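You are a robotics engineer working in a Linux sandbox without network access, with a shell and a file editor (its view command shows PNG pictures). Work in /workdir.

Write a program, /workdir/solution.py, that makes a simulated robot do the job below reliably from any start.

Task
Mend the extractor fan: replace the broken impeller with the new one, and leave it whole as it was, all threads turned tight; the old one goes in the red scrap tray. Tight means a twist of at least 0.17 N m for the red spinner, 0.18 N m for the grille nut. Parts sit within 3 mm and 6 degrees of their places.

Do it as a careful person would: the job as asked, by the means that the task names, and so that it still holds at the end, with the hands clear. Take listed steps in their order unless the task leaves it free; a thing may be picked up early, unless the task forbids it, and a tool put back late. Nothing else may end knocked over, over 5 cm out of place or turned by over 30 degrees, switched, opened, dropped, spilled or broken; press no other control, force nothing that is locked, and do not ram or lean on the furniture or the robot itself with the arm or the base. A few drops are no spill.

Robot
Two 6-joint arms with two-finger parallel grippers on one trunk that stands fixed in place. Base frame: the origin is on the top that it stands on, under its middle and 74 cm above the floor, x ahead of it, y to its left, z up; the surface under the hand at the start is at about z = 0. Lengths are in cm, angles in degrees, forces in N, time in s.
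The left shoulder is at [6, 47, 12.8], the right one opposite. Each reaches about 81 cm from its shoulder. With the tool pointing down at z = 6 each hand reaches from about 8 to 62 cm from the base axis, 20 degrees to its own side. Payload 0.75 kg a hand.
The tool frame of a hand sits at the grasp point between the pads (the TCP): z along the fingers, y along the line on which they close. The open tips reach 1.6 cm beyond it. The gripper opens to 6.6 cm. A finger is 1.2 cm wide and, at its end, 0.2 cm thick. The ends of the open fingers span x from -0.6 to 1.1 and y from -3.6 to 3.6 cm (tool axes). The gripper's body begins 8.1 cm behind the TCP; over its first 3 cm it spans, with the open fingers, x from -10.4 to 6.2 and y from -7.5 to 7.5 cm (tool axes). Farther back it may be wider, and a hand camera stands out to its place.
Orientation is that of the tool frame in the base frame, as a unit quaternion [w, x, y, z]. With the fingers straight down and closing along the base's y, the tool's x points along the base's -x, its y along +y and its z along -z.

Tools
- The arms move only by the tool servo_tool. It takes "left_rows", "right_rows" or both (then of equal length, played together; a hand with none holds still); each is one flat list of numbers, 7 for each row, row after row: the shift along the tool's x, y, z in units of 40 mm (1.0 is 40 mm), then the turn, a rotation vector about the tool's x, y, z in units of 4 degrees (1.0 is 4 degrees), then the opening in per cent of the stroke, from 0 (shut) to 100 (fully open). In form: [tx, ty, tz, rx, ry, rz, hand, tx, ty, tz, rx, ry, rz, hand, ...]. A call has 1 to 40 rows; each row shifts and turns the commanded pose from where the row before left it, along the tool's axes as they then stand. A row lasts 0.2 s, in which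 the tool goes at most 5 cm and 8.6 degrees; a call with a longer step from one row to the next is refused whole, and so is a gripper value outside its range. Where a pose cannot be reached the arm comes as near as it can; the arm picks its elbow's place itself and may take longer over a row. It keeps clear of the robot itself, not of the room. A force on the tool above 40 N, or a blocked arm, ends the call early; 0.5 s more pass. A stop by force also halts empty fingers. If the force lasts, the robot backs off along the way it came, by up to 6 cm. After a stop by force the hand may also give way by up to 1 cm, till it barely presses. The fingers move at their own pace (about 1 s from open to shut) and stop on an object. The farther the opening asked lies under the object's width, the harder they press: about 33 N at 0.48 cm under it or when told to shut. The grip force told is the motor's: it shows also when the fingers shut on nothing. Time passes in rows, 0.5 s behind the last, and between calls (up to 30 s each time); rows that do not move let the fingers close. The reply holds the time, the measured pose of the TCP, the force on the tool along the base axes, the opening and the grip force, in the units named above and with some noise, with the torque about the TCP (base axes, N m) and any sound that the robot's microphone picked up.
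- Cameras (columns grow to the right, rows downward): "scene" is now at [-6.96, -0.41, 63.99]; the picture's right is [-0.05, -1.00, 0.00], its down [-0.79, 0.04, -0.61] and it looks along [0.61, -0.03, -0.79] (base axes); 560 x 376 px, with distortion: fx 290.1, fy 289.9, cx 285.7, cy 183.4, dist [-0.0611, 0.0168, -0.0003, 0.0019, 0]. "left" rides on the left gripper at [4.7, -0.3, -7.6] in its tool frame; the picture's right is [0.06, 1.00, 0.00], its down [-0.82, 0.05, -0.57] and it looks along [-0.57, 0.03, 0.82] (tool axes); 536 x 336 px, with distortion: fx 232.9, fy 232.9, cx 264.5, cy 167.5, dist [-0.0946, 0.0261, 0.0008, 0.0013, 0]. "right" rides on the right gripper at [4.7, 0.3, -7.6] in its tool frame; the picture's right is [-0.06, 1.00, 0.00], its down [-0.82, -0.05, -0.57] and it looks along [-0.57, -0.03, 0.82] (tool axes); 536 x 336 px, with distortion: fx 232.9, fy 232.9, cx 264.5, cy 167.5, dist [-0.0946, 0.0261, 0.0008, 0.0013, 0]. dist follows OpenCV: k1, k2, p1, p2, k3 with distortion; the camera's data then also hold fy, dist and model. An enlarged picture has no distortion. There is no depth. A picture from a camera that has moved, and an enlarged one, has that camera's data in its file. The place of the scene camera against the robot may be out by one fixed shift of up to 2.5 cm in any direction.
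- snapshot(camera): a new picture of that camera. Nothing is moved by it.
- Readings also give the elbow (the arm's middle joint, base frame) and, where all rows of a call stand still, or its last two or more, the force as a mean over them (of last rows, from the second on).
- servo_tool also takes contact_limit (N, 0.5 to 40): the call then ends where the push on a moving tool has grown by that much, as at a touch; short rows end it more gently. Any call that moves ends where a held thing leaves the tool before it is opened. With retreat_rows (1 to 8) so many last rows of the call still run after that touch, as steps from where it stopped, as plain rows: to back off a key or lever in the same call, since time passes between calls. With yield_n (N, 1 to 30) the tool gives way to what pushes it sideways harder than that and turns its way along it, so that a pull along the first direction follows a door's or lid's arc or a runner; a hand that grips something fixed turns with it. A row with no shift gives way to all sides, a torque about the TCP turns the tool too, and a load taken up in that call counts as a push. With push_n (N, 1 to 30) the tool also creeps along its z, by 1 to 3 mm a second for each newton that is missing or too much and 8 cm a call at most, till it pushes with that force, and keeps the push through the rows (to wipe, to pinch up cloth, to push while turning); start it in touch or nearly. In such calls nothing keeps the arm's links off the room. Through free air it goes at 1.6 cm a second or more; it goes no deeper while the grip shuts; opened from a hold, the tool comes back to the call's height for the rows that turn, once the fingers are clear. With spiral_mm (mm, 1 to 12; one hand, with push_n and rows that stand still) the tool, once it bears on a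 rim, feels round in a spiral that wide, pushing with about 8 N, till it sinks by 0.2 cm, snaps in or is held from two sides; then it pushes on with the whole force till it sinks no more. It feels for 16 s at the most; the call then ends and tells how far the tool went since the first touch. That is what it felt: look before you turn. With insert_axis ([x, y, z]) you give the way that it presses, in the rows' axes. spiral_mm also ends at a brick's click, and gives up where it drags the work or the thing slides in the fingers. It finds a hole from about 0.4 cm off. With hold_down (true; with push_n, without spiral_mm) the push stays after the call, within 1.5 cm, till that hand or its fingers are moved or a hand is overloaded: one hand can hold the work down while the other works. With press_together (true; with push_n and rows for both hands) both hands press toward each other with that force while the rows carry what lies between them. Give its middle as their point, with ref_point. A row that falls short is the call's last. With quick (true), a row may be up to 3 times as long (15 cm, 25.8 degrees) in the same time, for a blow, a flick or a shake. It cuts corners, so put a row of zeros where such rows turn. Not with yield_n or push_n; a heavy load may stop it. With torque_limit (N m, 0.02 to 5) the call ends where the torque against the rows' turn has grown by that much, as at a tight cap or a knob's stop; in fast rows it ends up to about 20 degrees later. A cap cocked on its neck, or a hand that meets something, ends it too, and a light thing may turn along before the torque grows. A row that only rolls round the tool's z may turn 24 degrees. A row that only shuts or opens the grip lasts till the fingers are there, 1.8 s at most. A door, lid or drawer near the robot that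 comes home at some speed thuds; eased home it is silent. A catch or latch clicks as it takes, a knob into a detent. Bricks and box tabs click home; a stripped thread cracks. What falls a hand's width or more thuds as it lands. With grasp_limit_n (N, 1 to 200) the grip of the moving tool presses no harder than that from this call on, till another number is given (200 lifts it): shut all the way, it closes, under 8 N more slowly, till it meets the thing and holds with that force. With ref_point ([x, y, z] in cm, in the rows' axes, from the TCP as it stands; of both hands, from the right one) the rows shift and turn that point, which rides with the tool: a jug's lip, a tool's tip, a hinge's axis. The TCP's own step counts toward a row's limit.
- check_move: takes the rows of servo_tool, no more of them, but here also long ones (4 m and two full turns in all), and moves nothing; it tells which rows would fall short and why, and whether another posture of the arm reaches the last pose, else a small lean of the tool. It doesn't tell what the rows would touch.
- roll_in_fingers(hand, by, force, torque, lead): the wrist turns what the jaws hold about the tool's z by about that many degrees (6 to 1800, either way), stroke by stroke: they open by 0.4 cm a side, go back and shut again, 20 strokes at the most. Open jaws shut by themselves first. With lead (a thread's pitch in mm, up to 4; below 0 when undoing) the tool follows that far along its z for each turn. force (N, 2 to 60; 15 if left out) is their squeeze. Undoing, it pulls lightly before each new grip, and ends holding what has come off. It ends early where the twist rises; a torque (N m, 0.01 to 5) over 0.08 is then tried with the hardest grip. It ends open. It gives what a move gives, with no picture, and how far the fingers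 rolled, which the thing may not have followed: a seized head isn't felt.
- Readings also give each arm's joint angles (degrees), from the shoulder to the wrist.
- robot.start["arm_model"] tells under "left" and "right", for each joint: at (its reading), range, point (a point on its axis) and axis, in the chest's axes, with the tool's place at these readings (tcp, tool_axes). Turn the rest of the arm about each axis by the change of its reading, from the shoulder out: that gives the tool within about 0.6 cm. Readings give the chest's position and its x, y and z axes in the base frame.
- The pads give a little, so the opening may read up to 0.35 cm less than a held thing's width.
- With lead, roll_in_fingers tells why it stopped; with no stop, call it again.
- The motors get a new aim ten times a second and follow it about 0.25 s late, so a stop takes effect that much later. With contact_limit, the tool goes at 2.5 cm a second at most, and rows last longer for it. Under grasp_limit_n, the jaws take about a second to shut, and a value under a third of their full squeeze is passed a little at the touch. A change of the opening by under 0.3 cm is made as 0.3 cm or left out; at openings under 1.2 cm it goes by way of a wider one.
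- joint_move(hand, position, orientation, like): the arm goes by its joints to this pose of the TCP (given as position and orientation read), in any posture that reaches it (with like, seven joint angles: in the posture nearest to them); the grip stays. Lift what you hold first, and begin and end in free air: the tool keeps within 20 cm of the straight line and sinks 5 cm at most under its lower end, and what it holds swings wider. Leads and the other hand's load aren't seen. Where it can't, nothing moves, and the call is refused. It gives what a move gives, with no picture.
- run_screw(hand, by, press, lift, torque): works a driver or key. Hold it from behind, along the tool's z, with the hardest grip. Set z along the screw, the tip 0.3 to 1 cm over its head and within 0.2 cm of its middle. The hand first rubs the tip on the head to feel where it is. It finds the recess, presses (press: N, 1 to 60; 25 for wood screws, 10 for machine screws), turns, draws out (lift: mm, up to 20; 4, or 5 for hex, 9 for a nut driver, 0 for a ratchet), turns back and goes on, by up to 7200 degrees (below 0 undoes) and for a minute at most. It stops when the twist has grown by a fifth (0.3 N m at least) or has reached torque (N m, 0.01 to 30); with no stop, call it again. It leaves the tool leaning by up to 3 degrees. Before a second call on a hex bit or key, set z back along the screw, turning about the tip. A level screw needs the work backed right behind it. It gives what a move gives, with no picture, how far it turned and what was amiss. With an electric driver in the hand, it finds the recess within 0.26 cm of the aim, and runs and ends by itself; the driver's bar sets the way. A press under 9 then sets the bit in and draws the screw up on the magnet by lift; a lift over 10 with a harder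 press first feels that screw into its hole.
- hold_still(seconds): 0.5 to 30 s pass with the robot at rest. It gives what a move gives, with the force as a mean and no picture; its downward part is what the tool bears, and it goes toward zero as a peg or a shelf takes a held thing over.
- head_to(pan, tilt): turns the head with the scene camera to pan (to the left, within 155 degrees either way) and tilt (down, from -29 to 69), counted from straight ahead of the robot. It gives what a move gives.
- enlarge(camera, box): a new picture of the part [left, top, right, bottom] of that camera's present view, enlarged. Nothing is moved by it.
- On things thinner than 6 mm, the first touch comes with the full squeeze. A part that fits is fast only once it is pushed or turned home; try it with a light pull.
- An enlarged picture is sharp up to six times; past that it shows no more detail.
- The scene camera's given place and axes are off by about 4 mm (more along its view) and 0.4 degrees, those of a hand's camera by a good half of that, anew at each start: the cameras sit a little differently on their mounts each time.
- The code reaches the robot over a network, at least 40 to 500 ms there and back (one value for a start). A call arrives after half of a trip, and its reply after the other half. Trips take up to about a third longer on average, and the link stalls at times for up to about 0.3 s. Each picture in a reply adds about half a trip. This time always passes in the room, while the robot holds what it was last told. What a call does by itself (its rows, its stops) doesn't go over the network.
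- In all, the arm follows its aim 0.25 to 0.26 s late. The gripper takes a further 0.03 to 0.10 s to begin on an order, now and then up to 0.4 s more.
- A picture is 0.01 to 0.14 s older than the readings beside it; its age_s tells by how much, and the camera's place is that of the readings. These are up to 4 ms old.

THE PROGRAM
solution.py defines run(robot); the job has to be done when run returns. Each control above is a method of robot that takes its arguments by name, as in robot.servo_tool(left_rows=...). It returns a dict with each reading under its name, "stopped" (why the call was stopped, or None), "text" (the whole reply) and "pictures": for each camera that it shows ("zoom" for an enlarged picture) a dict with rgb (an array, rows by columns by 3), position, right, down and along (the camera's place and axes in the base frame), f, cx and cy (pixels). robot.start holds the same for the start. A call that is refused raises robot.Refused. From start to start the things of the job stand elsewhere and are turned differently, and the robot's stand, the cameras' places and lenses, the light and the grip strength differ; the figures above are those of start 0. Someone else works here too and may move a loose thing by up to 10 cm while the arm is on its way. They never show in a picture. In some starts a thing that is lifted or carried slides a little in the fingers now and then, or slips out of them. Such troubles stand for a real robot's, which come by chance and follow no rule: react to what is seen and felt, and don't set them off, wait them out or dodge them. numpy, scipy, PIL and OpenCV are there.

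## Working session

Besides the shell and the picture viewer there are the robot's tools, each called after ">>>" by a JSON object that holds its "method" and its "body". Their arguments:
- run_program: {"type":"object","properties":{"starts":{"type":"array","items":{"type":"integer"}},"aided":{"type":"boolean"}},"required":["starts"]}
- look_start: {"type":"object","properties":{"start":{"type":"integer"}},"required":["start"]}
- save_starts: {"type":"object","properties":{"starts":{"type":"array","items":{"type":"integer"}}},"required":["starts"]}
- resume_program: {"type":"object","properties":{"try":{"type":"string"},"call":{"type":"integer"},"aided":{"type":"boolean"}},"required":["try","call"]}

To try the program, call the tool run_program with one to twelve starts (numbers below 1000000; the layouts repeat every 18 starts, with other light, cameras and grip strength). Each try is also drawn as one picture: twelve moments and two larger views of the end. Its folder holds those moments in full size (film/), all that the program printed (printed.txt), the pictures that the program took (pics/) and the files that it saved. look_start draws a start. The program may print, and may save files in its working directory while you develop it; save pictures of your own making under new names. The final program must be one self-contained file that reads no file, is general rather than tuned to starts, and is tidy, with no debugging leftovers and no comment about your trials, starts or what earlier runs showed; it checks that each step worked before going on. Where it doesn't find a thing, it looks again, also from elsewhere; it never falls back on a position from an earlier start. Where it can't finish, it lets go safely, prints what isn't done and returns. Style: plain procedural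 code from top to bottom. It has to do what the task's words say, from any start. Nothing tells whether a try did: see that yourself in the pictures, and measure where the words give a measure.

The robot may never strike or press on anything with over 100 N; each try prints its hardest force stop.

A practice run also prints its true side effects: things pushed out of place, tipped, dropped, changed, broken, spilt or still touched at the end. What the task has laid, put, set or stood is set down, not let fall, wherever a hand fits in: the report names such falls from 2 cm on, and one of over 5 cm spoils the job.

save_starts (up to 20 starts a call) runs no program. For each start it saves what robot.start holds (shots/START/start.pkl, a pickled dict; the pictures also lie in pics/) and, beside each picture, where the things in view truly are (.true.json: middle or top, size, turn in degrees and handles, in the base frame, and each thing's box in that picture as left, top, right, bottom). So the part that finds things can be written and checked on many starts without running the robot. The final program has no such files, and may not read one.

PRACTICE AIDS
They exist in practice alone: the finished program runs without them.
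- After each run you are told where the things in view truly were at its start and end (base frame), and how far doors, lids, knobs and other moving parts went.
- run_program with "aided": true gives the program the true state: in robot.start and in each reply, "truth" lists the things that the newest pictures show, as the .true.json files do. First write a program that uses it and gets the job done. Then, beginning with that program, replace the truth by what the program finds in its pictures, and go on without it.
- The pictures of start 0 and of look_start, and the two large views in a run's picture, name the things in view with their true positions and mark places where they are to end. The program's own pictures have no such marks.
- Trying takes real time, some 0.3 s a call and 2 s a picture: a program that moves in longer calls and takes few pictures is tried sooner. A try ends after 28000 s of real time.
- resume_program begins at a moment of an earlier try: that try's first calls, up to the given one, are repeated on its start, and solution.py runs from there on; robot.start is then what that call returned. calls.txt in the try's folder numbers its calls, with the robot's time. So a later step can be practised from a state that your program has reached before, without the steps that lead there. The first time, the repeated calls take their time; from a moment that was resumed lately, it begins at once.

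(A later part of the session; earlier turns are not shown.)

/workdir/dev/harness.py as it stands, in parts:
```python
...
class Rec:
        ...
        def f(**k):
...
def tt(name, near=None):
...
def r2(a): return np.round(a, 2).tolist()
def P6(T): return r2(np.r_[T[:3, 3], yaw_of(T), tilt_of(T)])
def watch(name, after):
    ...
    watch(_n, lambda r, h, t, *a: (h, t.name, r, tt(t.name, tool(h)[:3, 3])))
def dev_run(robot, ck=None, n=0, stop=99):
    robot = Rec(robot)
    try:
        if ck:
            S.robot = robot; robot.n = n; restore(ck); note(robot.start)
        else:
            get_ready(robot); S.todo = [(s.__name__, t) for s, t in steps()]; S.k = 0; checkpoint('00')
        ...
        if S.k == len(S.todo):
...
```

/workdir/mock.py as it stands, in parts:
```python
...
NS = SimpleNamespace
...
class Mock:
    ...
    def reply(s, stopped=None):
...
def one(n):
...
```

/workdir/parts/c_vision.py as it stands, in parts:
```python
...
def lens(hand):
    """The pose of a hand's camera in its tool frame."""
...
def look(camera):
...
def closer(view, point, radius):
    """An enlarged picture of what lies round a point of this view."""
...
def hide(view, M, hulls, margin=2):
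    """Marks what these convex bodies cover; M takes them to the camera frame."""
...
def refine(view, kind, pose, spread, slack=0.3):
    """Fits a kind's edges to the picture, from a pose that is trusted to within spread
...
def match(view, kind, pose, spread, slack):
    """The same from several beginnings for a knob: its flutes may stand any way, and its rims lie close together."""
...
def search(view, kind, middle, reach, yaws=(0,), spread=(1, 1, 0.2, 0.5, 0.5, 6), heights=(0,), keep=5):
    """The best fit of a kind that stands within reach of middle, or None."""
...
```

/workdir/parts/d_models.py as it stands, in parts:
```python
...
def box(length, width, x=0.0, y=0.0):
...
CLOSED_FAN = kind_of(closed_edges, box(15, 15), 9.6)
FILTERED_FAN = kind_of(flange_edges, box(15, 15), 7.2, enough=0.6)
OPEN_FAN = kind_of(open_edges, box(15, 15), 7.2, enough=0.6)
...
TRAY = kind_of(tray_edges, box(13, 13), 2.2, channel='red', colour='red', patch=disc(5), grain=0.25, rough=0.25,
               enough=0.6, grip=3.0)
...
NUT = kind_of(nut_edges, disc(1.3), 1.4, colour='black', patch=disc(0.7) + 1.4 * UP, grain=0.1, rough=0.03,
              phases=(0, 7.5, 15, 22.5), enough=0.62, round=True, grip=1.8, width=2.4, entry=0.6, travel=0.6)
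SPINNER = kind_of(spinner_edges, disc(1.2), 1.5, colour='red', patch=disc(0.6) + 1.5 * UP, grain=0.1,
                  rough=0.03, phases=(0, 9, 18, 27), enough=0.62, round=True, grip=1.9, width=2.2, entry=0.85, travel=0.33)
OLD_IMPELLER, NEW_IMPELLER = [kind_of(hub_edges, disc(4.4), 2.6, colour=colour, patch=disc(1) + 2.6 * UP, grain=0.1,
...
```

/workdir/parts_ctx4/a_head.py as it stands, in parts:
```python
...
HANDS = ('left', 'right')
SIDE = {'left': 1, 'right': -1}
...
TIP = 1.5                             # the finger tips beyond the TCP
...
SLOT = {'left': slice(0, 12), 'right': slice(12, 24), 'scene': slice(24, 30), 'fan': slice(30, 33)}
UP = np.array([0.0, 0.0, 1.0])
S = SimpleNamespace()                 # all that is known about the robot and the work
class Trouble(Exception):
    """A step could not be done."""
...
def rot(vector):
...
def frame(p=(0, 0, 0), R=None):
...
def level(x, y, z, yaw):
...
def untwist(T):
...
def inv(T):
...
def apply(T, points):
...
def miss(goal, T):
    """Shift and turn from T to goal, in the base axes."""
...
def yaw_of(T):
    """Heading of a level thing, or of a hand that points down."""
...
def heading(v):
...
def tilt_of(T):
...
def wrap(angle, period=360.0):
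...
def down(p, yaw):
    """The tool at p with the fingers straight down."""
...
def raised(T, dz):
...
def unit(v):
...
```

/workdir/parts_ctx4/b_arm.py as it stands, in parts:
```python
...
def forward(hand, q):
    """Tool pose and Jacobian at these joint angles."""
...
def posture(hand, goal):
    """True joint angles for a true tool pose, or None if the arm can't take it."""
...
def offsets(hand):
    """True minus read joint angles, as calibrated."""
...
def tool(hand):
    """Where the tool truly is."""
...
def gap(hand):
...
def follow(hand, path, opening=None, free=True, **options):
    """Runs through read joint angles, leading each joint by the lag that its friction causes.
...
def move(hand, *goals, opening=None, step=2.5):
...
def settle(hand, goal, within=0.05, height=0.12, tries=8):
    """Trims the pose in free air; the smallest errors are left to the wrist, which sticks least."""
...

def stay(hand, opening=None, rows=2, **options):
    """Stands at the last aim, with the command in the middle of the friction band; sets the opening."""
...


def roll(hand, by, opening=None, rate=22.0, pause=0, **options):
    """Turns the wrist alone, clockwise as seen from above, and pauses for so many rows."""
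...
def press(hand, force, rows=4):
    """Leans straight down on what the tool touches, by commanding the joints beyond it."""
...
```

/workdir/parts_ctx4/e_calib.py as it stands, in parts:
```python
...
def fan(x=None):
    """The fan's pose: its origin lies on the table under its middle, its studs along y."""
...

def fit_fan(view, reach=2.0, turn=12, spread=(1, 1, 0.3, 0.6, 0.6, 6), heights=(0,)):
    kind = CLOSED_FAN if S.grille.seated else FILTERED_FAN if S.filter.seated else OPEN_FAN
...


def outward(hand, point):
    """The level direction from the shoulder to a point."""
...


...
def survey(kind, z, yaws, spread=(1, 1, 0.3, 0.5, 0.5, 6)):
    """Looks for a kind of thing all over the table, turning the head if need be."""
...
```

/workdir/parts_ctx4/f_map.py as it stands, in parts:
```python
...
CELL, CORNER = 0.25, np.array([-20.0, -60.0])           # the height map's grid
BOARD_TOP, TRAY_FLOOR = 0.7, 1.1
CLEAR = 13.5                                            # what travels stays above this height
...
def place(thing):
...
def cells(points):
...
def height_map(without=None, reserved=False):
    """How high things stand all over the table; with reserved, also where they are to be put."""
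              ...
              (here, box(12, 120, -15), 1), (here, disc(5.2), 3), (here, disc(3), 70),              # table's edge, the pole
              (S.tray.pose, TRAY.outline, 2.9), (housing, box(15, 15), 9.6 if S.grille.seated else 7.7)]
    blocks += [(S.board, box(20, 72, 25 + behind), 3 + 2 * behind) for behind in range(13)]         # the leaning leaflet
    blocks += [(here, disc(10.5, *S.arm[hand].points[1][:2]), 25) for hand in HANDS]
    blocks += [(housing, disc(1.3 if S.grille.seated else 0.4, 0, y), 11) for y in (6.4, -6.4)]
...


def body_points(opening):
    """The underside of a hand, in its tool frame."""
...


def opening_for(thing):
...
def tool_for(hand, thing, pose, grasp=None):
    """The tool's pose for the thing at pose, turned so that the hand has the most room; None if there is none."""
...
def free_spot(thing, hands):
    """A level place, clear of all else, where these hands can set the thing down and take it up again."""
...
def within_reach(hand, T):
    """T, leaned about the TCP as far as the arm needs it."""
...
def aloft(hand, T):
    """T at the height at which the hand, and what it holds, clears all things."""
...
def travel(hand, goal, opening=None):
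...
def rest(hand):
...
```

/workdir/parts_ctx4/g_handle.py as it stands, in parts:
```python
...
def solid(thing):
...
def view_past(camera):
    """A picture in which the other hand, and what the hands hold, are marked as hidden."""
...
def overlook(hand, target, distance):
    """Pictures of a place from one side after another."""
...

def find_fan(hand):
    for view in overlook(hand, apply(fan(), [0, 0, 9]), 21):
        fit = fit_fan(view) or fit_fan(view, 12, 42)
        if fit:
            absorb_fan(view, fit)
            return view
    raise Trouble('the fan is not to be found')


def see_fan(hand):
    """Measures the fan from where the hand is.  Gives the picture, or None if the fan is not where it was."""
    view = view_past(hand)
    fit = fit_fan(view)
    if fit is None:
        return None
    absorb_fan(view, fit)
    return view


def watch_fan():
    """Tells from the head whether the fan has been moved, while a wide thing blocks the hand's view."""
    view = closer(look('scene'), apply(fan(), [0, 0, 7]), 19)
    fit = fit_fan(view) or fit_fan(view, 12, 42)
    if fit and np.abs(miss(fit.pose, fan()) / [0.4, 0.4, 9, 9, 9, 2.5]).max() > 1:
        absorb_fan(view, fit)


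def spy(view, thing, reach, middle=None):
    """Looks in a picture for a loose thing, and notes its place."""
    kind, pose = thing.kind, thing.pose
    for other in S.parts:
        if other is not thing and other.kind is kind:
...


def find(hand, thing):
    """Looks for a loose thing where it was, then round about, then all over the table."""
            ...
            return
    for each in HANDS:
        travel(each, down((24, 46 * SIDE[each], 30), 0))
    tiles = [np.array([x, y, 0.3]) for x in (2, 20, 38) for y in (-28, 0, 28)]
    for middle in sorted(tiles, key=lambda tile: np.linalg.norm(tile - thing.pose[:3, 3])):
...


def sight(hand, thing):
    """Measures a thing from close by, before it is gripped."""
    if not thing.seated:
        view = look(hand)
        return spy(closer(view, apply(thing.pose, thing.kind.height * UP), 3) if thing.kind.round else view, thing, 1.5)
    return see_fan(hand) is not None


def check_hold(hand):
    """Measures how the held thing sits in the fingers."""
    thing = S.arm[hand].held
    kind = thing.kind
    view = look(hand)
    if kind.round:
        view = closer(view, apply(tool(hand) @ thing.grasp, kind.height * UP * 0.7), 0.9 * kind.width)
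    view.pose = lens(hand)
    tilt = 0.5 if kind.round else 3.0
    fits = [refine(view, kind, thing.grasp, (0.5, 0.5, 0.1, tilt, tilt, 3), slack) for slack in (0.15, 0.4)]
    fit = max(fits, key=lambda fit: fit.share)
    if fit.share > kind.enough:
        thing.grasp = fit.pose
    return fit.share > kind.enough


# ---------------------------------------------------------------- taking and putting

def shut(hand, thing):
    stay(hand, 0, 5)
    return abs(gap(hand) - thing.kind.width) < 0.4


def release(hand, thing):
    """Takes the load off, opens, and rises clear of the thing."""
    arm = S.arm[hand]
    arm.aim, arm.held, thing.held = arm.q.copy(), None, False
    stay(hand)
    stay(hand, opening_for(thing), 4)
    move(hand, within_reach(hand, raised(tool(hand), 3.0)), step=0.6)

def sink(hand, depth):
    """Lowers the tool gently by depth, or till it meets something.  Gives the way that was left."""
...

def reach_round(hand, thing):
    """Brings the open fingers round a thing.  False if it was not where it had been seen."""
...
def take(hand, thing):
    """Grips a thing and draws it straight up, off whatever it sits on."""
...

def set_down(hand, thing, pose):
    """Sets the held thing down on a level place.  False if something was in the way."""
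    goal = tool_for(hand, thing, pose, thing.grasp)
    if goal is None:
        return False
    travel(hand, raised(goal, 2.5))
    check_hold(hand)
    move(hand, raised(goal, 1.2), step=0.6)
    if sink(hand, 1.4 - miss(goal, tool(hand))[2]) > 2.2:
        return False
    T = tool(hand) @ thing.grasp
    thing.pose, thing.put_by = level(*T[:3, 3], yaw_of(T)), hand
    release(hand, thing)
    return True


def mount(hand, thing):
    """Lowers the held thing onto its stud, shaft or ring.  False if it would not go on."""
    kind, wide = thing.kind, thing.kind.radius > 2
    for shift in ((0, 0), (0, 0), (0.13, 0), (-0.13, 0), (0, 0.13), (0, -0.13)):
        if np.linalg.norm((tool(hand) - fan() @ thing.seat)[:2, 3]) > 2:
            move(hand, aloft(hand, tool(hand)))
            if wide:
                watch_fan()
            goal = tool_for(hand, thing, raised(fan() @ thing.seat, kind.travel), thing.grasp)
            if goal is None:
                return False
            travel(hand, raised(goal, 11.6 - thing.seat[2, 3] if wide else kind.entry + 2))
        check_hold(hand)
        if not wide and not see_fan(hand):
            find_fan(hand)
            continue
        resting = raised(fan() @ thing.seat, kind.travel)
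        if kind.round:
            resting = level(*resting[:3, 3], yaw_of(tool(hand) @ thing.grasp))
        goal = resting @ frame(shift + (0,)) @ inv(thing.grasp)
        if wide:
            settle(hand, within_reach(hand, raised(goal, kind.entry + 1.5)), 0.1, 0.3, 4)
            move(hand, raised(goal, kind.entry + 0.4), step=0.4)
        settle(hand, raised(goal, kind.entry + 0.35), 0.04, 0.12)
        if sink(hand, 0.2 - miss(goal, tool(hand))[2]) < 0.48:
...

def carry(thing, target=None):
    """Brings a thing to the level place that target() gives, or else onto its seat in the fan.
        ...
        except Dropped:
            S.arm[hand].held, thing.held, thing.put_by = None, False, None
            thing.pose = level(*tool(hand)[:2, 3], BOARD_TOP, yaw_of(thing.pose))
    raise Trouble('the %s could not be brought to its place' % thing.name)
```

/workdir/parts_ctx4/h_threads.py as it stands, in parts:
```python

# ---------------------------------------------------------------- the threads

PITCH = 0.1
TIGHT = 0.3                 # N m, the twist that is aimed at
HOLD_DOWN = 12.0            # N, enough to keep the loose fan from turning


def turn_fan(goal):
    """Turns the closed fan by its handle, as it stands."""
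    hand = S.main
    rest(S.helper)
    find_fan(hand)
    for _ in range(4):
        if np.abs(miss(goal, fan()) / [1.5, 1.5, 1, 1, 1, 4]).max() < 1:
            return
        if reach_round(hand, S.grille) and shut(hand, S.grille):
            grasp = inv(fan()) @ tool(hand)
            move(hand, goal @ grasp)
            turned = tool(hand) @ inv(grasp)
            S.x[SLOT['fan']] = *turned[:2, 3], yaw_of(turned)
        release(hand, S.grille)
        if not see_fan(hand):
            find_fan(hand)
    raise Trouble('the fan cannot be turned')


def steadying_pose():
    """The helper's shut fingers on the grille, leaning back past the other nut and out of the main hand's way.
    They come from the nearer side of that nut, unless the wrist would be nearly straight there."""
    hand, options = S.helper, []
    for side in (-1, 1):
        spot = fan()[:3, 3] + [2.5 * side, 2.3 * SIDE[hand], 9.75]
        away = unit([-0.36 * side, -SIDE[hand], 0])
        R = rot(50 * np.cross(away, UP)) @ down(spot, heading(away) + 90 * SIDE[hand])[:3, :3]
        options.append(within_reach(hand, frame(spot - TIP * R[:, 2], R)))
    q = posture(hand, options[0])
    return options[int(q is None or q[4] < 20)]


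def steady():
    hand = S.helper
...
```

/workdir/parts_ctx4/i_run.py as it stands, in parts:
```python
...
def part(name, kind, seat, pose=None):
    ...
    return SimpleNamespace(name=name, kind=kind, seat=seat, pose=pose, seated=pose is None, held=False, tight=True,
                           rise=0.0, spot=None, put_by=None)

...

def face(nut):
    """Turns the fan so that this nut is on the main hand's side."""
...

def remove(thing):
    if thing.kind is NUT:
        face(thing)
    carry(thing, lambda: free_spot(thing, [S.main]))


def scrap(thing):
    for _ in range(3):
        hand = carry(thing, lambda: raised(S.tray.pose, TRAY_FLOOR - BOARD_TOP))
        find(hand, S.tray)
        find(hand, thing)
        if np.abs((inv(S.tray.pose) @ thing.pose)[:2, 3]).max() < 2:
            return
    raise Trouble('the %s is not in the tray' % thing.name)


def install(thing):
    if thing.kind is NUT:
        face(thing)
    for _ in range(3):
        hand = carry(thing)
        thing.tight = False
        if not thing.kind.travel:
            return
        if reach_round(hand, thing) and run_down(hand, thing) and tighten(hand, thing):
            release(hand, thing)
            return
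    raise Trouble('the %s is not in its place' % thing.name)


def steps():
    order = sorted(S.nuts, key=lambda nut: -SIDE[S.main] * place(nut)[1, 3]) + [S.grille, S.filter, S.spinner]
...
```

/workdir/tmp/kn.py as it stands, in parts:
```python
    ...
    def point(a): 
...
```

```bash
cd /workdir && python3 - <<'E'
def sub(p, old, new):
    s=open(p).read(); assert s.count(old)==1, (p, old[:60], s.count(old)); open(p,'w').write(s.replace(old,new))
def between(p, a, b, new):
    s=open(p).read(); i=s.index(a); j=s.index(b,i+1) if b else len(s); open(p,'w').write(s[:i]+new+s[j:])

# ---- arm
sub('parts/b_arm.py','def stay(hand', '''def dip(hand, goal, drop, **options):
    """One step down, over goal.  The wrist alone mends the sideways error, so that no stiffer joint turns back."""
    arm = S.arm[hand]
    T, J = forward(hand, arm.q + offsets(hand))
    step = np.linalg.solve(J, [0, 0, -drop, 0, 0, 0])
    step[3:5] += np.linalg.solve(J[:2, 3:5], np.clip(miss(goal, T)[:2], -0.2, 0.2))
    count = int(drop / 0.15) + 1
    return follow(hand, [arm.q + step * (k + 1) / count for k in range(count)], **options)


def hover(hand, goal):
    """Comes down to just over goal, and as exactly as the arm can."""
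    settle(hand, raised(goal, 1.0), 0.1, 0.25, 4)
    for _ in range(9):
        error = miss(goal, tool(hand))
        if error[2] > -0.1 and np.linalg.norm(error[:2]) < 0.035:
            return
        dip(hand, goal, 0 if error[2] > -0.1 else min(0.3, -error[2]))


def sink(hand, goal):
    """Lowers the tool gently to goal, or till it meets something twice over.  Gives the way that was left."""
    left, halts = -miss(goal, tool(hand))[2], 0
    while left > 0.2 and halts < 2:
        free = dip(hand, goal, min(0.6, left), free=False, contact_limit=10)
        before, left = left, -miss(goal, tool(hand))[2]
        halts += (before - left < 0.15) * (2 if free else 1)
    S.arm[hand].aim = S.arm[hand].q.copy()
    return left


def stay(hand''')

# ---- calibration
between('parts/e_calib.py','def fit_fan','def outward','''def fan_kind():
    return CLOSED_FAN if S.grille.seated else FILTERED_FAN if S.filter.seated else OPEN_FAN


def note_fan(fit):
    S.x[SLOT['fan']] = *apply(fit.pose, fan_kind().height * UP)[:2], yaw_of(fit.pose)


def fit_fan(view, reach, turn, spread=(1, 1, 0.3, 0.6, 0.6, 6), heights=(0,)):
    return search(view, fan_kind(), fan()[:3, 3], reach, yaw_of(fan()) + np.arange(-turn, turn + 1, 3), spread, heights)


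def seek_fan(view):
    """Looks for the fan in a picture that shows all of it: where it was, or else round about."""
    near = fit_fan(view, 2, 12)
    if near and near.share > 0.87:
        return near
    fits = [fit for fit in (near, fit_fan(view, 12, 87 if S.grille.seated else 42)) if fit]
    return max(fits, key=lambda fit: fit.share, default=None)


def track_fan(view, pivot):
    """Follows the fan in a close picture, where one slot looks like the next: it may only have turned about pivot."""
    kind, best, rating = fan_kind(), None, 0
    for turn in range(-10, 11, 2):
        fit = refine(view, kind, level(*pivot, turn) @ frame(-pivot) @ fan(), (1, 1, 0.3, 0.6, 0.6, 6))
        if fit.share > kind.enough and fit.share - abs(turn) / 400 > rating:
            best, rating = fit, fit.share - abs(turn) / 400
    if best:
        note_fan(best)
    return best


''')

# ---- handling
between('parts/g_handle.py','def find_fan','def spy','''def find_fan(hand):
    """Measures the fan from above, and gives that picture.  If it is gone, the head looks for it."""
    for _ in range(2):
        for view in overlook(hand, apply(fan(), [0, 0, 9]), 21):
            fit = seek_fan(view)
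            if fit:
                note_fan(fit)
                return view
        clear_view()
        half = 87 if S.grille.seated else 42
        note_fan(survey(fan_kind(), 0, yaw_of(fan()) + np.arange(-half, half + 1, 3))[1])
    raise Trouble('the fan is not to be found')


def see_fan(hand):
    """Measures the fan from where the hand is.  None if it is not where it was."""
    return track_fan(view_past(hand), tool(hand)[:3, 3])


def fan_from_head():
    """Where the head sees the fan, which it can do while a wide thing blocks the hand's view."""
    fit = seek_fan(closer(look('scene'), apply(fan(), [0, 0, 7]), 19))
    return fit and fit.pose


def clear_view():
    for hand in HANDS:
        travel(hand, down((24, 46 * SIDE[hand], 30), 0))


''')
sub('parts/g_handle.py','''    for each in HANDS:
        travel(each, down((24, 46 * SIDE[each], 30), 0))
''','''    clear_view()
''')
between('parts/g_handle.py','def sink(','def reach_round','')
E
grep -n "sink(\|absorb_fan\|fit_fan\|see_fan\|watch_fan" parts/*.py mock*.py dev/harness.py | cut -c1-170; cat mock.py | head -120
```

```text
parts/b_arm.py:217:def sink(hand, goal):
parts/e_calib.py:29:def absorb_fan(view, fit, moved=True):
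parts/e_calib.py:63:def fit_fan(view, reach, turn, spread=(1, 1, 0.3, 0.6, 0.6, 6), heights=(0,)):
parts/e_calib.py:69:    near = fit_fan(view, 2, 12)
parts/e_calib.py:72:    fits = [fit for fit in (near, fit_fan(view, 12, 87 if S.grille.seated else 42)) if fit]
parts/e_calib.py:114:        fit = fit_fan(view, 3 if views else 7, 9, (3, 3, 3, 6, 6, 6), (0, -1.5, 1.5))
parts/e_calib.py:116:            absorb_fan(view, fit, moved=len(views) > 2 and np.linalg.norm(miss(fit.pose, fan())[:2]) > 1.5)
parts/g_handle.py:43:def see_fan(hand):
parts/g_handle.py:100:    return see_fan(hand) is not None
parts/g_handle.py:154:    if sink(hand, -miss(goal, tool(hand))[2]) > 0.45:
parts/g_handle.py:194:    if sink(hand, 1.4 - miss(goal, tool(hand))[2]) > 2.2:
parts/g_handle.py:209:                watch_fan()
parts/g_handle.py:215:        if not wide and not see_fan(hand):
parts/g_handle.py:226:        if sink(hand, 0.2 - miss(goal, tool(hand))[2]) < 0.48:
parts/h_threads.py:24:        if not see_fan(hand):
parts/h_threads.py:46:    fit = fit_fan(view, 1.5, 3, (1, 1, 1, 2, 2, 2))
parts/h_threads.py:48:        absorb_fan(view, fit, moved=False)
parts/h_threads.py:50:    sink(hand, 1.6)
parts/h_threads.py:79:    view = see_fan(hand)
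parts/h_threads.py:105:    fit = fit_fan(view_past(hand), spread=(1, 1, 1, 3, 3, 6))
parts/h_threads.py:109:    sink(hand, 1.0)
parts/i_run.py:23:    absorb_fan(*survey(CLOSED_FAN, 0, range(-90, 90, 4), (1, 1, 1.5, 0.5, 0.5, 6)))
parts/i_run.py:28:    fit = fit_fan(view, 3, 3, (1, 1, 1, 0.5, 0.5, 3))
parts/i_run.py:30:        absorb_fan(view, fit, moved=False)
mock.py:71:    G.update(look=dummy, view_past=dummy, closer=lambda v, *a: v, absorb_fan=absorb_, absorb_fingers=lambda *a: 0, fit_fan=lambda *a, **k: perfect(fan()),
dev/harness.py:62:watch('fit_fan', lambda r, v, *a, **k: (v.camera, v.n, r and (r2([r.share, r.seen]), r2(miss(r.pose, fan())), r2(P6(r.pose)[:2] + P6(r.pose)[3:4])), tt(
"""offline kinematic mock: python3 mock.py 0 1 2 ..."""
import sys, json, traceback, glob, pickle
exec(''.join(open(f).read() for f in sorted(glob.glob('/workdir/parts/*.py'))))
np.set_printoptions(suppress=True, linewidth=200, precision=1)
NS = SimpleNamespace
class Refused(Exception): pass
def stack():
    f = sys._getframe(3); out = []
    while f and f.f_code.co_name not in ('one', 'run'): out.append(f.f_code.co_name); f = f.f_back
    return '<'.join(o for o in out if o not in ('follow', 'move', 'play'))
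HULL = np.vstack([np.mgrid[x0:x1:5j, -y:y:7j, z0:z1:3j].reshape(3, -1).T for x0, x1, y, z0, z1 in ((-3, 3, 7.5, -11, -8), (-10.4, -3, 2.3, -13, -8), (3, 6.2, 2.3, -10, -6.8), (-3.5, 3.5, 3.5, -22, -11))])
class Mock:
    Refused = Refused
    def __init__(s, st): s.start = st; s.t = 0; s.n = 0; s.worst = {}; s.tq = 0; s.wound = 0
    def init(s):
        s.q = {h: S.arm[h].q.copy() for h in HANDS}; s.c = {h: S.arm[h].q.copy() for h in HANDS}; s.g = {h: 6.6 for h in HANDS}
    def low(s, key, v, at=''):
        if v < s.worst.get(key, (99,))[0]: s.worst[key] = (round(float(v), 1), stack() + str(at))
    def reply(s, stopped=None):
        r = dict(stopped=stopped, text='', clock=s.t)
        for h in HANDS:
            T = forward(h, s.q[h])[0]; x, y, z, w = Rotation.from_matrix(T[:3, :3]).as_quat()
            r.update({h + '_position': T[:3, 3], h + '_orientation': [w, x, y, z], h + '_joint angles': np.insert(s.q[h], 2, 0), h + '_finger_gap': s.g[h], h + '_moment': [0, 0, s.tq], h + '_wrist_force': [0, 0, 0]})
        return r
    def head_to(s, **k): return s.reply()
    def servo_tool(s, **k):
        if not hasattr(s, 'q'): s.init()
        h = 'left' if 'left_rows' in k else 'right'; rows = np.reshape(k[h + '_rows'], (-1, 7)); s.n += 1; s.t += 0.9
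        T = forward(h, s.c[h])[0]; hm = height_map() if hasattr(S, 'parts') and (len(rows) > 2 or 'contact_limit' in k) and np.abs(rows[:, :3]).max() > 0.02 else None
        for r in rows:
            s.t += 0.2
            if np.linalg.norm(r[:3]) * 4 > 5 or np.linalg.norm(r[3:6]) * 4 > (24 if np.abs(r[:5]).max() < 1e-4 else 8.6): raise Refused('step')
            T = T @ twist(4 * r[:6]); q = inverse(h, T, s.c[h])
            if q is None or np.any(q < S.arm[h].limits[:, 0]) or np.any(q > S.arm[h].limits[:, 1]): raise Exception('OUT OF REACH %s %s %s' % (h, T[:3, 3], q))
            s.c[h] = q; s.q[h] = np.clip(s.q[h], q - STICTION, q + STICTION)
            U = forward(h, s.q[h] + offsets(h))[0]; s.low('j5', abs(q[4]))
            want = r[6] * 6.6 / 100
            near = [t for t in getattr(S, 'parts', []) if t is S.arm[h].held or np.linalg.norm(apply(place(t), t.kind.grip * UP) - U[:3, 3]) < 0.9]
            gripping = near and want < near[0].kind.width
            s.g[h] = near[0].kind.width if gripping else want
            s.tq = s.tq + 0.01 * abs(r[5]) * 4 if gripping else 0
            P = apply(U, HULL); s.low('pole', np.linalg.norm(P[:, :2], axis=1).min() - 2.5)
            O = apply(forward(OTHER[h], s.q[OTHER[h]] + offsets(OTHER[h]))[0], HULL); s.low('hands', np.linalg.norm(P[:, None] - O[None], axis=2).min())
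            if hm is not None:
                d = P[:, 2] - hm[tuple(cells(P).T)]; s.low('body', d.min(), (h, P[d.argmin()], HULL[d.argmin()], fan()[:2, 3]))
                t = S.arm[h].held
                if t is not None and 'sink' not in stack() and 'take' not in stack() and 'settle' not in stack():
                    B = apply(U @ t.grasp, t.kind.outline); s.low('held', (B[:, 2] - hm[tuple(cells(B).T)]).min())
            if 'contact_limit' in k and hm is not None:
                t = S.arm[h].held
                if t is not None and 'set_down' in stack():
                    p = (U @ t.grasp)[:3, 3]; floor = hm[tuple(cells(p))]
                    if p[2] < (1.1 if floor == np.float32(2.9) else floor) + 0.08: s.c[h] = s.q[h].copy(); return s.reply('contact')
                if 'steady' in stack() and U[2, 3] < 10.75: s.c[h] = s.q[h].copy(); return s.reply('contact')
            if 'torque_limit' in k:
                s.wound += abs(r[5]) * 4
                if s.wound > near[0].kind.travel * 3600: s.wound = 0; s.c[h] = s.q[h].copy(); return s.reply('torque')
        return s.reply()
def one(n):
    st = pickle.load(open(f'/workdir/shots/{n}/start.pkl', 'rb')); vars(S).clear()
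    T = json.load(open(glob.glob(f'/workdir/shots/{n}/pics/*scene.true.json')[0])); T = T if isinstance(T, list) else T.get('things', T.get('truth'))
    def g(name, z):
        o = [o for o in T if name in o['name'] and 'centre' in o][0]; return level(*o['centre'][:2], z, o['yaw'] + 90)
    G = globals(); rng = np.random.default_rng(n + int(SEED))
    def dummy(camera, *a): return NS(camera=camera, pose=np.eye(4), hidden=None)
    def absorb_(view, fit, moved=True):
        if fit.pose[0, 3] and not S.x[30]:
            S.x[30:] = *fit.pose[:2, 3], yaw_of(fit.pose)
            for h in HANDS: S.x[SLOT[h]][:6] = rng.normal(size=6) * [1.2, .5, .5, 2, 2, 2]
    perfect = lambda pose: NS(pose=pose, share=1.0, seen=1.0)
    G.update(look=dummy, view_past=dummy, closer=lambda v, *a: v, absorb_fan=absorb_, absorb_fingers=lambda *a: 0, fit_fan=lambda *a, **k: perfect(fan()),
             survey=lambda *a: (None, perfect(g('housing', 0))), surveyed=lambda k, z, y: g({id(BOARD): 'board', id(TRAY): 'scrap', id(NEW_IMPELLER): 'new imp'}[id(k)], z),
             spy=lambda *a: True, refine=lambda v, k, pose, *a: perfect(pose), search=lambda v, k, mid, reach, yaws=(0,), *a, **kw: perfect(level(*mid, yaws[len(yaws) // 2])))
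    G['press'] = lambda *a: True
    exec(open('/workdir/mock_more.py').read(), G)
    m = Mock(st)
    try:
        get_ready(m)
        for step, thing in steps(): step(thing)
        turn_fan(S.home); [rest(h) for h in HANDS]; res = 'ok'
    except Exception as e: res = repr(e) + ' ' + '>'.join(f.name for f in traceback.extract_tb(e.__traceback__))
    return '%d %s calls %d t %d %s' % (n, res, m.n, m.t, ' '.join('%s=%s%s' % (k, v[0], '(%s)' % v[1] if v[0] < {'j5': 12, 'pole': 2, 'hands': 2.5, 'body': 0.7, 'held': 0.5}[k] else '') for k, v in m.worst.items()))
import os
SEED = os.environ.get('SEED', 0)
if __name__ == '__main__':
    from multiprocessing import Pool
    for r in Pool(os.cpu_count()).imap(one, [int(a) for a in sys.argv[1:]] or range(18)): print(r)
```

```bash
cd /workdir && cat > ed.py <<'E'
def sub(p, old, new):
    p='/workdir/parts/'+p if '/' not in p else p
    s=open(p).read(); assert s.count(old)==1, (p, old[:60], s.count(old)); open(p,'w').write(s.replace(old,new))
def between(p, a, b, new):
    p='/workdir/parts/'+p if '/' not in p else p
    s=open(p).read(); i=s.index(a); j=s.index(b,i+1) if b else len(s); open(p,'w').write(s[:i]+new+s[j:])
E
python3 - <<'E'
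from ed import *
between('b_arm.py','def sink(','def stay(','''def sink(hand, goal):
    """Lowers the tool gently to goal, or till it meets something.  Gives the way that was left."""
    left, first = -miss(goal, tool(hand))[2], True
    while left > 0.2:
        dip(hand, goal, min(0.6, left), free=False, contact_limit=10)
        before, left = left, -miss(goal, tool(hand))[2]
        if before - left < 0.15 and not first:              # the joints' friction alone may end the first step
            break
        first = False
    S.arm[hand].aim = S.arm[hand].q.copy()
    return left


''')
sub('f_map.py','''              (S.tray.pose, TRAY.outline, 2.9), (housing, box(15, 15), 9.6 if S.grille.seated else 7.7)]
''','''              (housing, box(15, 15), 9.6 if S.grille.seated else 7.7)]
    blocks += [] if without is S.tray else [(S.tray.pose, TRAY.outline, TRAY_RIM)]
''')
sub('f_map.py','BOARD_TOP, TRAY_FLOOR = 0.7, 1.1','BOARD_TOP, TRAY_FLOOR, TRAY_RIM = 0.7, 1.1, 2.9')
sub('f_map.py','def body_points','''def ground(thing, point):
    """The height at which a thing would rest at this point."""
    height = height_map(without=thing)[tuple(cells(point))]
    return TRAY_FLOOR if abs(height - TRAY_RIM) < 0.01 else height


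def body_points''')
between('g_handle.py','def spy(','def find(','''def spy(view, thing, reach, middle=None, close=False):
    """Looks in a picture for a loose thing, and notes its place.  Only a close picture tells its height."""
    kind, pose = thing.kind, thing.pose
    for other in S.parts:
        if other is not thing and other.kind is kind:
            hide(view, inv(view.pose) @ place(other), [solid(other)])
    yaws = [0] if kind.round else yaw_of(pose) + (np.arange(-9, 10, 3) if reach < 3 else np.arange(-90, 90, 3))
    fit = search(view, kind, pose[:3, 3] if middle is None else middle, reach, yaws, (1, 1, 0.2, 1, 1, 6))
    if fit is None:
        return False
    found, ray = fit.pose[:3, 3], apply(fit.pose, kind.height * UP) - view.pose[:3, 3]
    z = found[2] if close else ground(thing, found)
    if abs(z - found[2]) > 2:
        return False
    thing.pose = level(*(found + ray * (z - found[2]) / ray[2]), yaw_of(fit.pose))
    return True


''')
between('g_handle.py','def sight(','def check_hold','''def sight(hand, thing):
    """Measures a thing from close by, before it is gripped."""
    if thing.seated:
        return see_fan(hand) is not None
    view = look(hand)
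    if thing.kind.round:
        view = closer(view, apply(thing.pose, thing.kind.height * UP), 3)
    return spy(view, thing, 1.5, close=True)


''')
between('g_handle.py','def check_hold','# ----','''def check_hold(hand):
    """Measures how the held thing sits in the fingers.  False if it has slid out of sight or far askew."""
    thing = S.arm[hand].held
    kind = thing.kind
    view = look(hand)
    if kind.round:
        view = closer(view, apply(tool(hand) @ thing.grasp, kind.height * UP * 0.7), 0.9 * kind.width)
    view.pose = lens(hand)
    tilt = 0.5 if kind.round else 3.0
    fits = [match(view, kind, thing.grasp, (0.5, 0.5, 0.15, tilt, tilt, 4), slack) for slack in (0.15, 0.4)]
    fit = max(fits, key=lambda fit: fit.share)
    if fit.share > kind.enough:
        thing.grasp = fit.pose
    return fit.share > kind.enough and tilt_of(fit.pose) < 8


def see_stud(hand, thing):
    """The pose of a knob's seat, measured past the held knob; None if the fan is not where it was.
    The grille has play on its studs, so a nut's stud is measured by itself."""
    view = view_past(hand)
    if track_fan(view, apply(fan(), thing.seat[:3, 3])) is None:
        return None
    seat = fan() @ thing.seat
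    if thing.kind is NUT:
        stud = closer(view, apply(seat, 1.2 * UP), 1.5)
    return seat


''')
sub('g_handle.py','if sink(hand, -miss(goal, tool(hand))[2]) > 0.45:','if sink(hand, goal) > 0.45:')
between('g_handle.py','def set_down','def carry','''def set_down(hand, thing, pose):
    """Sets the held thing down on a level place.  False if something was in the way."""
    goal = tool_for(hand, thing, pose, thing.grasp)
    if goal is None:
        return False
    travel(hand, raised(goal, 2.5))
    check_hold(hand)
    goal = level(*pose[:3, 3], yaw_of(goal @ thing.grasp)) @ inv(thing.grasp)
    move(hand, within_reach(hand, raised(goal, 1.8)), step=0.6)
    if sink(hand, raised(goal, -1.4)) > 2.6:
        return False
    T = tool(hand) @ thing.grasp
    thing.pose = level(*T[:3, 3], yaw_of(T))
    release(hand, thing)
    return True


def over_seat(hand, thing):
    """Takes the held thing to above its seat, and gives that seat's pose; None if it cannot be trusted."""
    wide = thing.kind.radius > 2
    if np.linalg.norm((tool(hand) - fan() @ thing.seat)[:2, 3]) > 3:
        move(hand, aloft(hand, tool(hand)))
        seen = fan_from_head() if wide else None
        if seen is not None and np.abs(miss(seen, fan()) / [1.5, 1.5, 9, 9, 9, 8]).max() > 1:
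            return None
    goal = tool_for(hand, thing, raised(fan() @ thing.seat, thing.kind.travel), thing.grasp)
    if goal is None:
        return None
    goal = raised(goal, 11.6 - thing.seat[2, 3]) if wide else raised(goal, 3) @ frame((-1.3, 0, 0))
    if np.linalg.norm((tool(hand) - goal)[:2, 3]) > 3:
        travel(hand, goal)
    elif not wide:
        move(hand, within_reach(hand, goal))
    return fan() @ thing.seat if wide else see_stud(hand, thing)


def mount(hand, thing):
    """Lowers the held thing onto its stud, shaft or ring.  False if it would not go on."""
    kind = thing.kind
    for shift in ((0, 0), (0, 0), (0.14, 0), (-0.14, 0), (0, 0.14), (0, -0.14)):
        seat = over_seat(hand, thing)
        if seat is None or not check_hold(hand):
            return False
        if kind.round:
            seat = level(*seat[:3, 3], yaw_of(tool(hand) @ thing.grasp))
        goal = frame(shift + (kind.travel,)) @ seat @ inv(thing.grasp)
        move(hand, within_reach(hand, raised(goal, kind.entry + 1.6)), step=0.8)
        hover(hand, raised(goal, kind.entry + 0.25))
        if sink(hand, raised(goal, -0.2)) < 0.48:
            thing.seated, thing.tight, thing.rise = True, False, kind.travel
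            release(hand, thing)
            return True
        move(hand, within_reach(hand, raised(goal, kind.entry + 1.5)), step=0.4)
    return False


''')
sub('g_handle.py','''            S.arm[hand].held, thing.held, thing.put_by = None, False, None
''','''            S.arm[hand].held, thing.held = None, False
''')
sub('i_run.py',"rise=0.0, spot=None, put_by=None)","rise=0.0, spot=None)")

open('parts/h_threads.py','w').write('''

# ---------------------------------------------------------------- the threads

LEAD = 0.1 / 360            # cm for each degree
SWEEP = 310.0               # the wrist's longest stroke
TIGHT = 0.29                # N m, the twist that is aimed at
TIGHT_ENOUGH = 0.22         # N m, what will do where the fingers slip before that
HOLD_DOWN = 12.0            # N, enough to keep the loose fan from turning


def turn_fan(goal, shift, turn):
    """Turns the closed fan by its handle, as it stands, till it is within shift and turn of goal."""
    hand = S.main
    rest(S.helper)
    find_fan(hand)
    for attempt in range(5):
        error = miss(goal, fan())
        if max(np.linalg.norm(error[:2]) / shift, abs(error[5]) / turn) < max(1, attempt - 1):
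            return
        if reach_round(hand, S.grille) and shut(hand, S.grille):
            grasp = inv(fan()) @ tool(hand)
            move(hand, goal @ grasp)
            turned = tool(hand) @ inv(grasp)
            S.x[SLOT['fan']] = *turned[:2, 3], yaw_of(turned)
        release(hand, S.grille)
        find_fan(hand)
    raise Trouble('the fan cannot be turned')


def face(thing):
    """Turns the fan so that a nut is on the main hand's side."""
    if thing.kind is NUT:
        turn_fan(level(*S.home[:2, 3], 0, 0 if thing.seat[1, 3] * SIDE[S.main] > 0 else 180), 1.5, 6)


def steadying_pose():
    """The helper's shut fingers on the grille, leaning back past the other nut and out of the main hand's way.
    They come from the nearer side of that nut, unless the wrist would be nearly straight there."""
    hand, options = S.helper, []
    for side in (-1, 1):
        spot = apply(level(*fan()[:3, 3], wrap(yaw_of(fan()), 180)), [2.5 * side, 2.5 * SIDE[hand], 9.75])
        away = unit([-0.36 * side, -SIDE[hand], 0])
        R = rot(50 * np.cross(away, UP)) @ down(spot, heading(away) + 90 * SIDE[hand])[:3, :3]
        options.append(within_reach(hand, frame(spot - TIP * R[:, 2], R)))
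    q = posture(hand, options[0])
    return options[int(q is None or q[4] < 20)]


def steady(thing):
    """While a nut is turned hard, the helper holds the fan down."""
    if thing.kind is NUT:
        goal = steadying_pose()
        travel(S.helper, raised(goal, 3.5), 0)
        settle(S.helper, raised(goal, 1.3), 0.2, 0.3, 3)
        sink(S.helper, raised(goal, -1.0))
        press(S.helper, HOLD_DOWN)


def unsteady(thing):
    if thing.kind is NUT:
        stay(S.helper)
        move(S.helper, within_reach(S.helper, raised(tool(S.helper), 3.5)), step=0.7)
        rest(S.helper)


def wrist(hand):
    """The wrist's roll, clockwise."""
    return -SIDE[hand] * S.arm[hand].command[5]


def roll_to(hand, angle):
    roll(hand, angle - wrist(hand))


def see_knob(hand, thing):
    """Measures a knob on its thread, and the fan about it.  Gives its place and how high it stands over its seat."""
    view = view_past(hand)
    fit = search(view, thing.kind, place(thing)[:3, 3], 1.2, spread=(1, 1, 0.2, 0.1, 0.1, 6), keep=3)
    if fit is None:
        return None, None
    S.x[SLOT['fan']][:2] += miss(fit.pose, place(thing))[:2]
    housing = track_fan(view, fit.pose[:3, 3])
    return fit.pose[:3, 3], miss(fit.pose, (housing.pose if housing else fan()) @ thing.seat)[2]


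def grip_knob(hand, thing, push=0.0):
    """Grips a knob on its thread, with the wrist's axis on the thread's, and leans on it."""
    at, _ = see_knob(hand, thing)
    if at is None:
        return False
    settle(hand, down((at[0], at[1], place(thing)[2, 3] + thing.kind.grip), yaw_of(tool(hand))), 0.07, 0.15, 4)
    return shut(hand, thing) and (not push or press(hand, push))


def ungrip(hand, thing):
    stay(hand, opening_for(thing), 3)


def loosen(hand, thing):
    """The first half turn, with the fan held down.  Short strokes keep the hand's motor away from the helper."""
    for stroke in range(2):
        roll_to(hand, 45 - 110 * SIDE[hand])
        if stroke == 0:
            steady(thing)
        thing.tight = not (grip_knob(hand, thing, thing.kind.push) and roll(hand, -95, rate=6))
        ungrip(hand, thing)
        if thing.tight:
            break
        thing.rise += 95 * LEAD
    unsteady(thing)


def comes_off(hand, thing):
    """Tries whether the gripped knob can be lifted without the fan."""
    T, seat = tool(hand), thing.seat[:3, 3]
    move(hand, raised(T, 1.0), step=0.25)
    fit = track_fan(view_past(hand), apply(fan(), seat))
    if fit and apply(fit.pose, seat)[2] - seat[2] < 0.35:
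        thing.rise += tool(hand)[2, 3] - T[2, 3]
        return True
    sink(hand, T)
    return False


def unscrew(hand, thing):
    """Begins with the open fingers round the knob, and ends holding it, clear of its thread."""
    if thing.tight:
        loosen(hand, thing)
    for _ in range(0 if thing.tight else 14):
        roll_to(hand, SWEEP / 2)
        if not grip_knob(hand, thing):
            return False
        roll(hand, -SWEEP)
        thing.rise += SWEEP * LEAD
        free, thing.rise = thing.rise > thing.kind.travel + 0.02, min(thing.rise, thing.kind.travel)
        if free and comes_off(hand, thing):
            return True
        ungrip(hand, thing)
    return False


def run_down(hand, thing):
    """Turns a knob down its thread to just short of its seat, where the loose fan would begin to turn along.
    False if the thread doesn't take."""
    while thing.rise > 80 * LEAD:
        by = min(SWEEP, thing.rise / LEAD - 70)
        roll_to(hand, -SWEEP / 2)
        if not grip_knob(hand, thing, max(3.0, thing.kind.push)):
            return False
        before = wrist(hand)
        free = roll(hand, by, rate=16, torque_limit=0.15)
        thing.rise -= (wrist(hand) - before) * LEAD
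        ungrip(hand, thing)
        if not free and thing.rise < 250 * LEAD:
            break
        if not free and wrist(hand) - before < 60:
            return False
    at, height = see_knob(hand, thing)
    if at is not None and height > 0.42:
        thing.rise = thing.kind.travel
    return thing.rise < thing.kind.travel


def felt_twist(hand, by):
    roll(hand, by, rate=3.1, pause=2)
    return S.now[hand + '_moment'][2]


def twist_stroke(hand, thing, idle):
    """Turns the gripped knob on in small steps till it is tight.  Gives the greatest twist beyond the idle one."""
    felt, most = [], 0.0
    while most < TIGHT and len(felt) * thing.kind.notch < 100 and gap(hand) > thing.kind.width - 0.3:
        felt.append(felt_twist(hand, thing.kind.notch) - idle)
        most = max(most, sum(felt[-3:]) / 3)
    return most


def tighten(hand, thing):
    """Tightens a knob with the fan held down.  The wrist's own friction is felt first, with open fingers."""
    begin, twists = -50 - 110 * SIDE[hand], []
    roll_to(hand, begin)
    steady(thing)
    idle = np.mean([felt_twist(hand, 9) for _ in range(9)][1:]) + 0.003 * thing.kind.push
    while len(twists) < 9 and max(twists, default=0) < TIGHT and sum(np.greater(twists, TIGHT_ENOUGH)) < 4:
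        roll_to(hand, begin)
        twists.append(twist_stroke(hand, thing, idle) if grip_knob(hand, thing, thing.kind.push) else 0.0)
        ungrip(hand, thing)
    unsteady(thing)
    thing.rise, thing.tight = 0.0, True
    return max(twists) > TIGHT_ENOUGH


def screw_on(hand, thing):
    """Screws a knob tight that rests on its thread."""
    for stage in (run_down, tighten):
        if stage is tighten:
            face(thing)
        if not any(reach_round(hand, thing) for _ in range(3)):
            return False
        done = stage(hand, thing)
        release(hand, thing)
        if not done:
            return False
    return True
''')
sub('d_models.py',"entry=0.6, travel=0.6)","entry=0.6, travel=0.6, push=0.0, notch=6.0)")
sub('d_models.py',"entry=0.85, travel=0.33)","entry=0.85, travel=0.3, push=12.0, notch=3.0)")
between('i_run.py','def face(nut)','def steps','''def remove(thing):
    face(thing)
    carry(thing, lambda: free_spot(thing, [S.main]))


def tray_floor():
    spy(look('scene'), S.tray, 14)
    return level(*S.tray.pose[:2, 3], TRAY_FLOOR, 0)


def scrap(thing):
    for _ in range(3):
        hand = carry(thing, tray_floor)
        find(hand, S.tray)
        find(hand, thing)
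        if np.abs((inv(S.tray.pose) @ thing.pose)[:2, 3]).max() < 2:
            return
    raise Trouble('the %s is not in the tray' % thing.name)


def install(thing):
    for _ in range(3):
        face(thing)
        hand = carry(thing)
        if not thing.kind.travel or screw_on(hand, thing):
            return
    raise Trouble('the %s is not in its place' % thing.name)


''')
sub('z_main.py','turn_fan(S.home)','turn_fan(S.home, 0.3, 2)')
sub('/workdir/dev/harness.py','turn_fan(S.home)','turn_fan(S.home, 0.3, 2)')
between('/workdir/dev/harness.py',"watch('fit_fan'","def dev_run",'''fanlog = lambda r, v, *a, **k: (v.camera, v.n, r and (r2([r.share, r.seen]), r2(miss(r.pose, S.lastfan)), r2(P6(r.pose)[:2] + P6(r.pose)[3:4])), tt('housing'))
for _n in ('seek_fan', 'track_fan'):
    watch(_n, fanlog)
    def _w(f):
        def g(*a): S.lastfan = fan(); return f(*a)
        return g
    globals()[_n] = _w(globals()[_n])
watch('absorb_fingers', lambda r, h, v: r2(S.x[SLOT[h]]))
watch('surveyed', lambda r, *a: P6(r))
watch('spy', lambda r, v, t, reach, *a, **k: (v.n, t.name, reach, r, P6(t.pose), tt(t.name, t.pose[:3, 3])))
watch('check_hold', lambda r, h: (r, r2(untwist(down((0, 0, 0), 0) @ S.arm[h].held.grasp)), gap(h), tt(S.arm[h].held.name, tool(h)[:3, 3]), P6(tool(h) @ S.arm[h].held.grasp)))
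watch('settle', lambda r, h, g, *a: (r, r2(miss(g, tool(h)))))
watch('hover', lambda r, h, g: r2(miss(g, tool(h))))
watch('sink', lambda r, h, g: (r2([0, r]), P6(tool(h)), r2(miss(g, tool(h))[:2]), S.now[h + '_wrist_force']))
watch('shut', lambda r, h, t: (r, gap(h)))
watch('press', lambda r, h, f: (r, P6(tool(h)), S.now[h + '_wrist_force']))
watch('see_knob', lambda r, h, t: (r[1] and r2(r[1]), r2(t.rise), r[1] and r2(r[0] - tool(h)[:3, 3]), tt(t.name, place(t)[:3, 3])))
watch('see_stud', lambda r, h, t: r is not None and r2((inv(fan() @ t.seat) @ r)[:3, 3]))
watch('felt_twist', lambda r, h, by: (r, r2(wrist(h)), r2(S.arm[h].command[5] - S.arm[h].q[5])))
watch('twist_stroke', lambda r, h, t, idle: (r2([r, idle]), gap(h), tt(t.name, place(t)[:3, 3])))
watch('free_spot', lambda r, t, h: (t.name, P6(r)))
for _n in ('comes_off', 'reach_round', 'take', 'mount', 'set_down', 'run_down', 'tighten', 'unscrew'):
    watch(_n, lambda r, h, t, *a: (h, t.name, r, tt(t.name, tool(h)[:3, 3])))
''')
sub('/workdir/mock.py',"turn_fan(S.home);","turn_fan(S.home, .3, 2);")
sub('/workdir/mock.py',"spy=lambda *a: True,","spy=lambda *a, **k: True, match=lambda v, k, pose, *a: perfect(pose),")
sub('/workdir/mock.py',"NS(camera=camera, pose=np.eye(4), hidden=None)","NS(camera=camera, pose=frame((0, 0, 50)), hidden=None)")
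between('/workdir/mock.py',"            if 'torque_limit' in k:","        return s.reply()\ndef one","")
E
cat mock_more.py
OMP_NUM_THREADS=1 python3 mock.py 0 1 9 12 | cut -c1-330; nproc
```

```text
if os.environ.get('TR'):
    def _w(name):
        f=globals()[name]
        def g(*a,**k):
            r=f(*a,**k); print(name,[getattr(x,'name',x) for x in a if not isinstance(x,np.ndarray)], r if not isinstance(r,np.ndarray) else r[:3,3]); return r
        globals()[name]=g
    for _n in os.environ['TR'].split(','): _w(_n)
0 ok calls 700 t 1607 pole=4.1 hands=3.7 j5=52.9 body=2.7 held=-0.0(set_down<carry<scrap)
1 ok calls 664 t 1541 pole=4.5 hands=3.7 j5=41.6 body=2.7 held=-0.0(set_down<carry<scrap)
9 ok calls 667 t 1535 pole=3.9 hands=3.7 j5=40.9 body=-3.5(travel<overlook<find<reach_round<take<carry<install('left', array([-0.5, 39.2, 21.5]), array([ 6.2,  1.5, -6.8]), array([20.4,  3.3]))) held=-0.0(set_down<carry<scrap)
12 ok calls 701 t 1604 pole=3.6 hands=3.7 j5=48.3 body=2.7 held=-0.0(set_down<carry<scrap)
2
```

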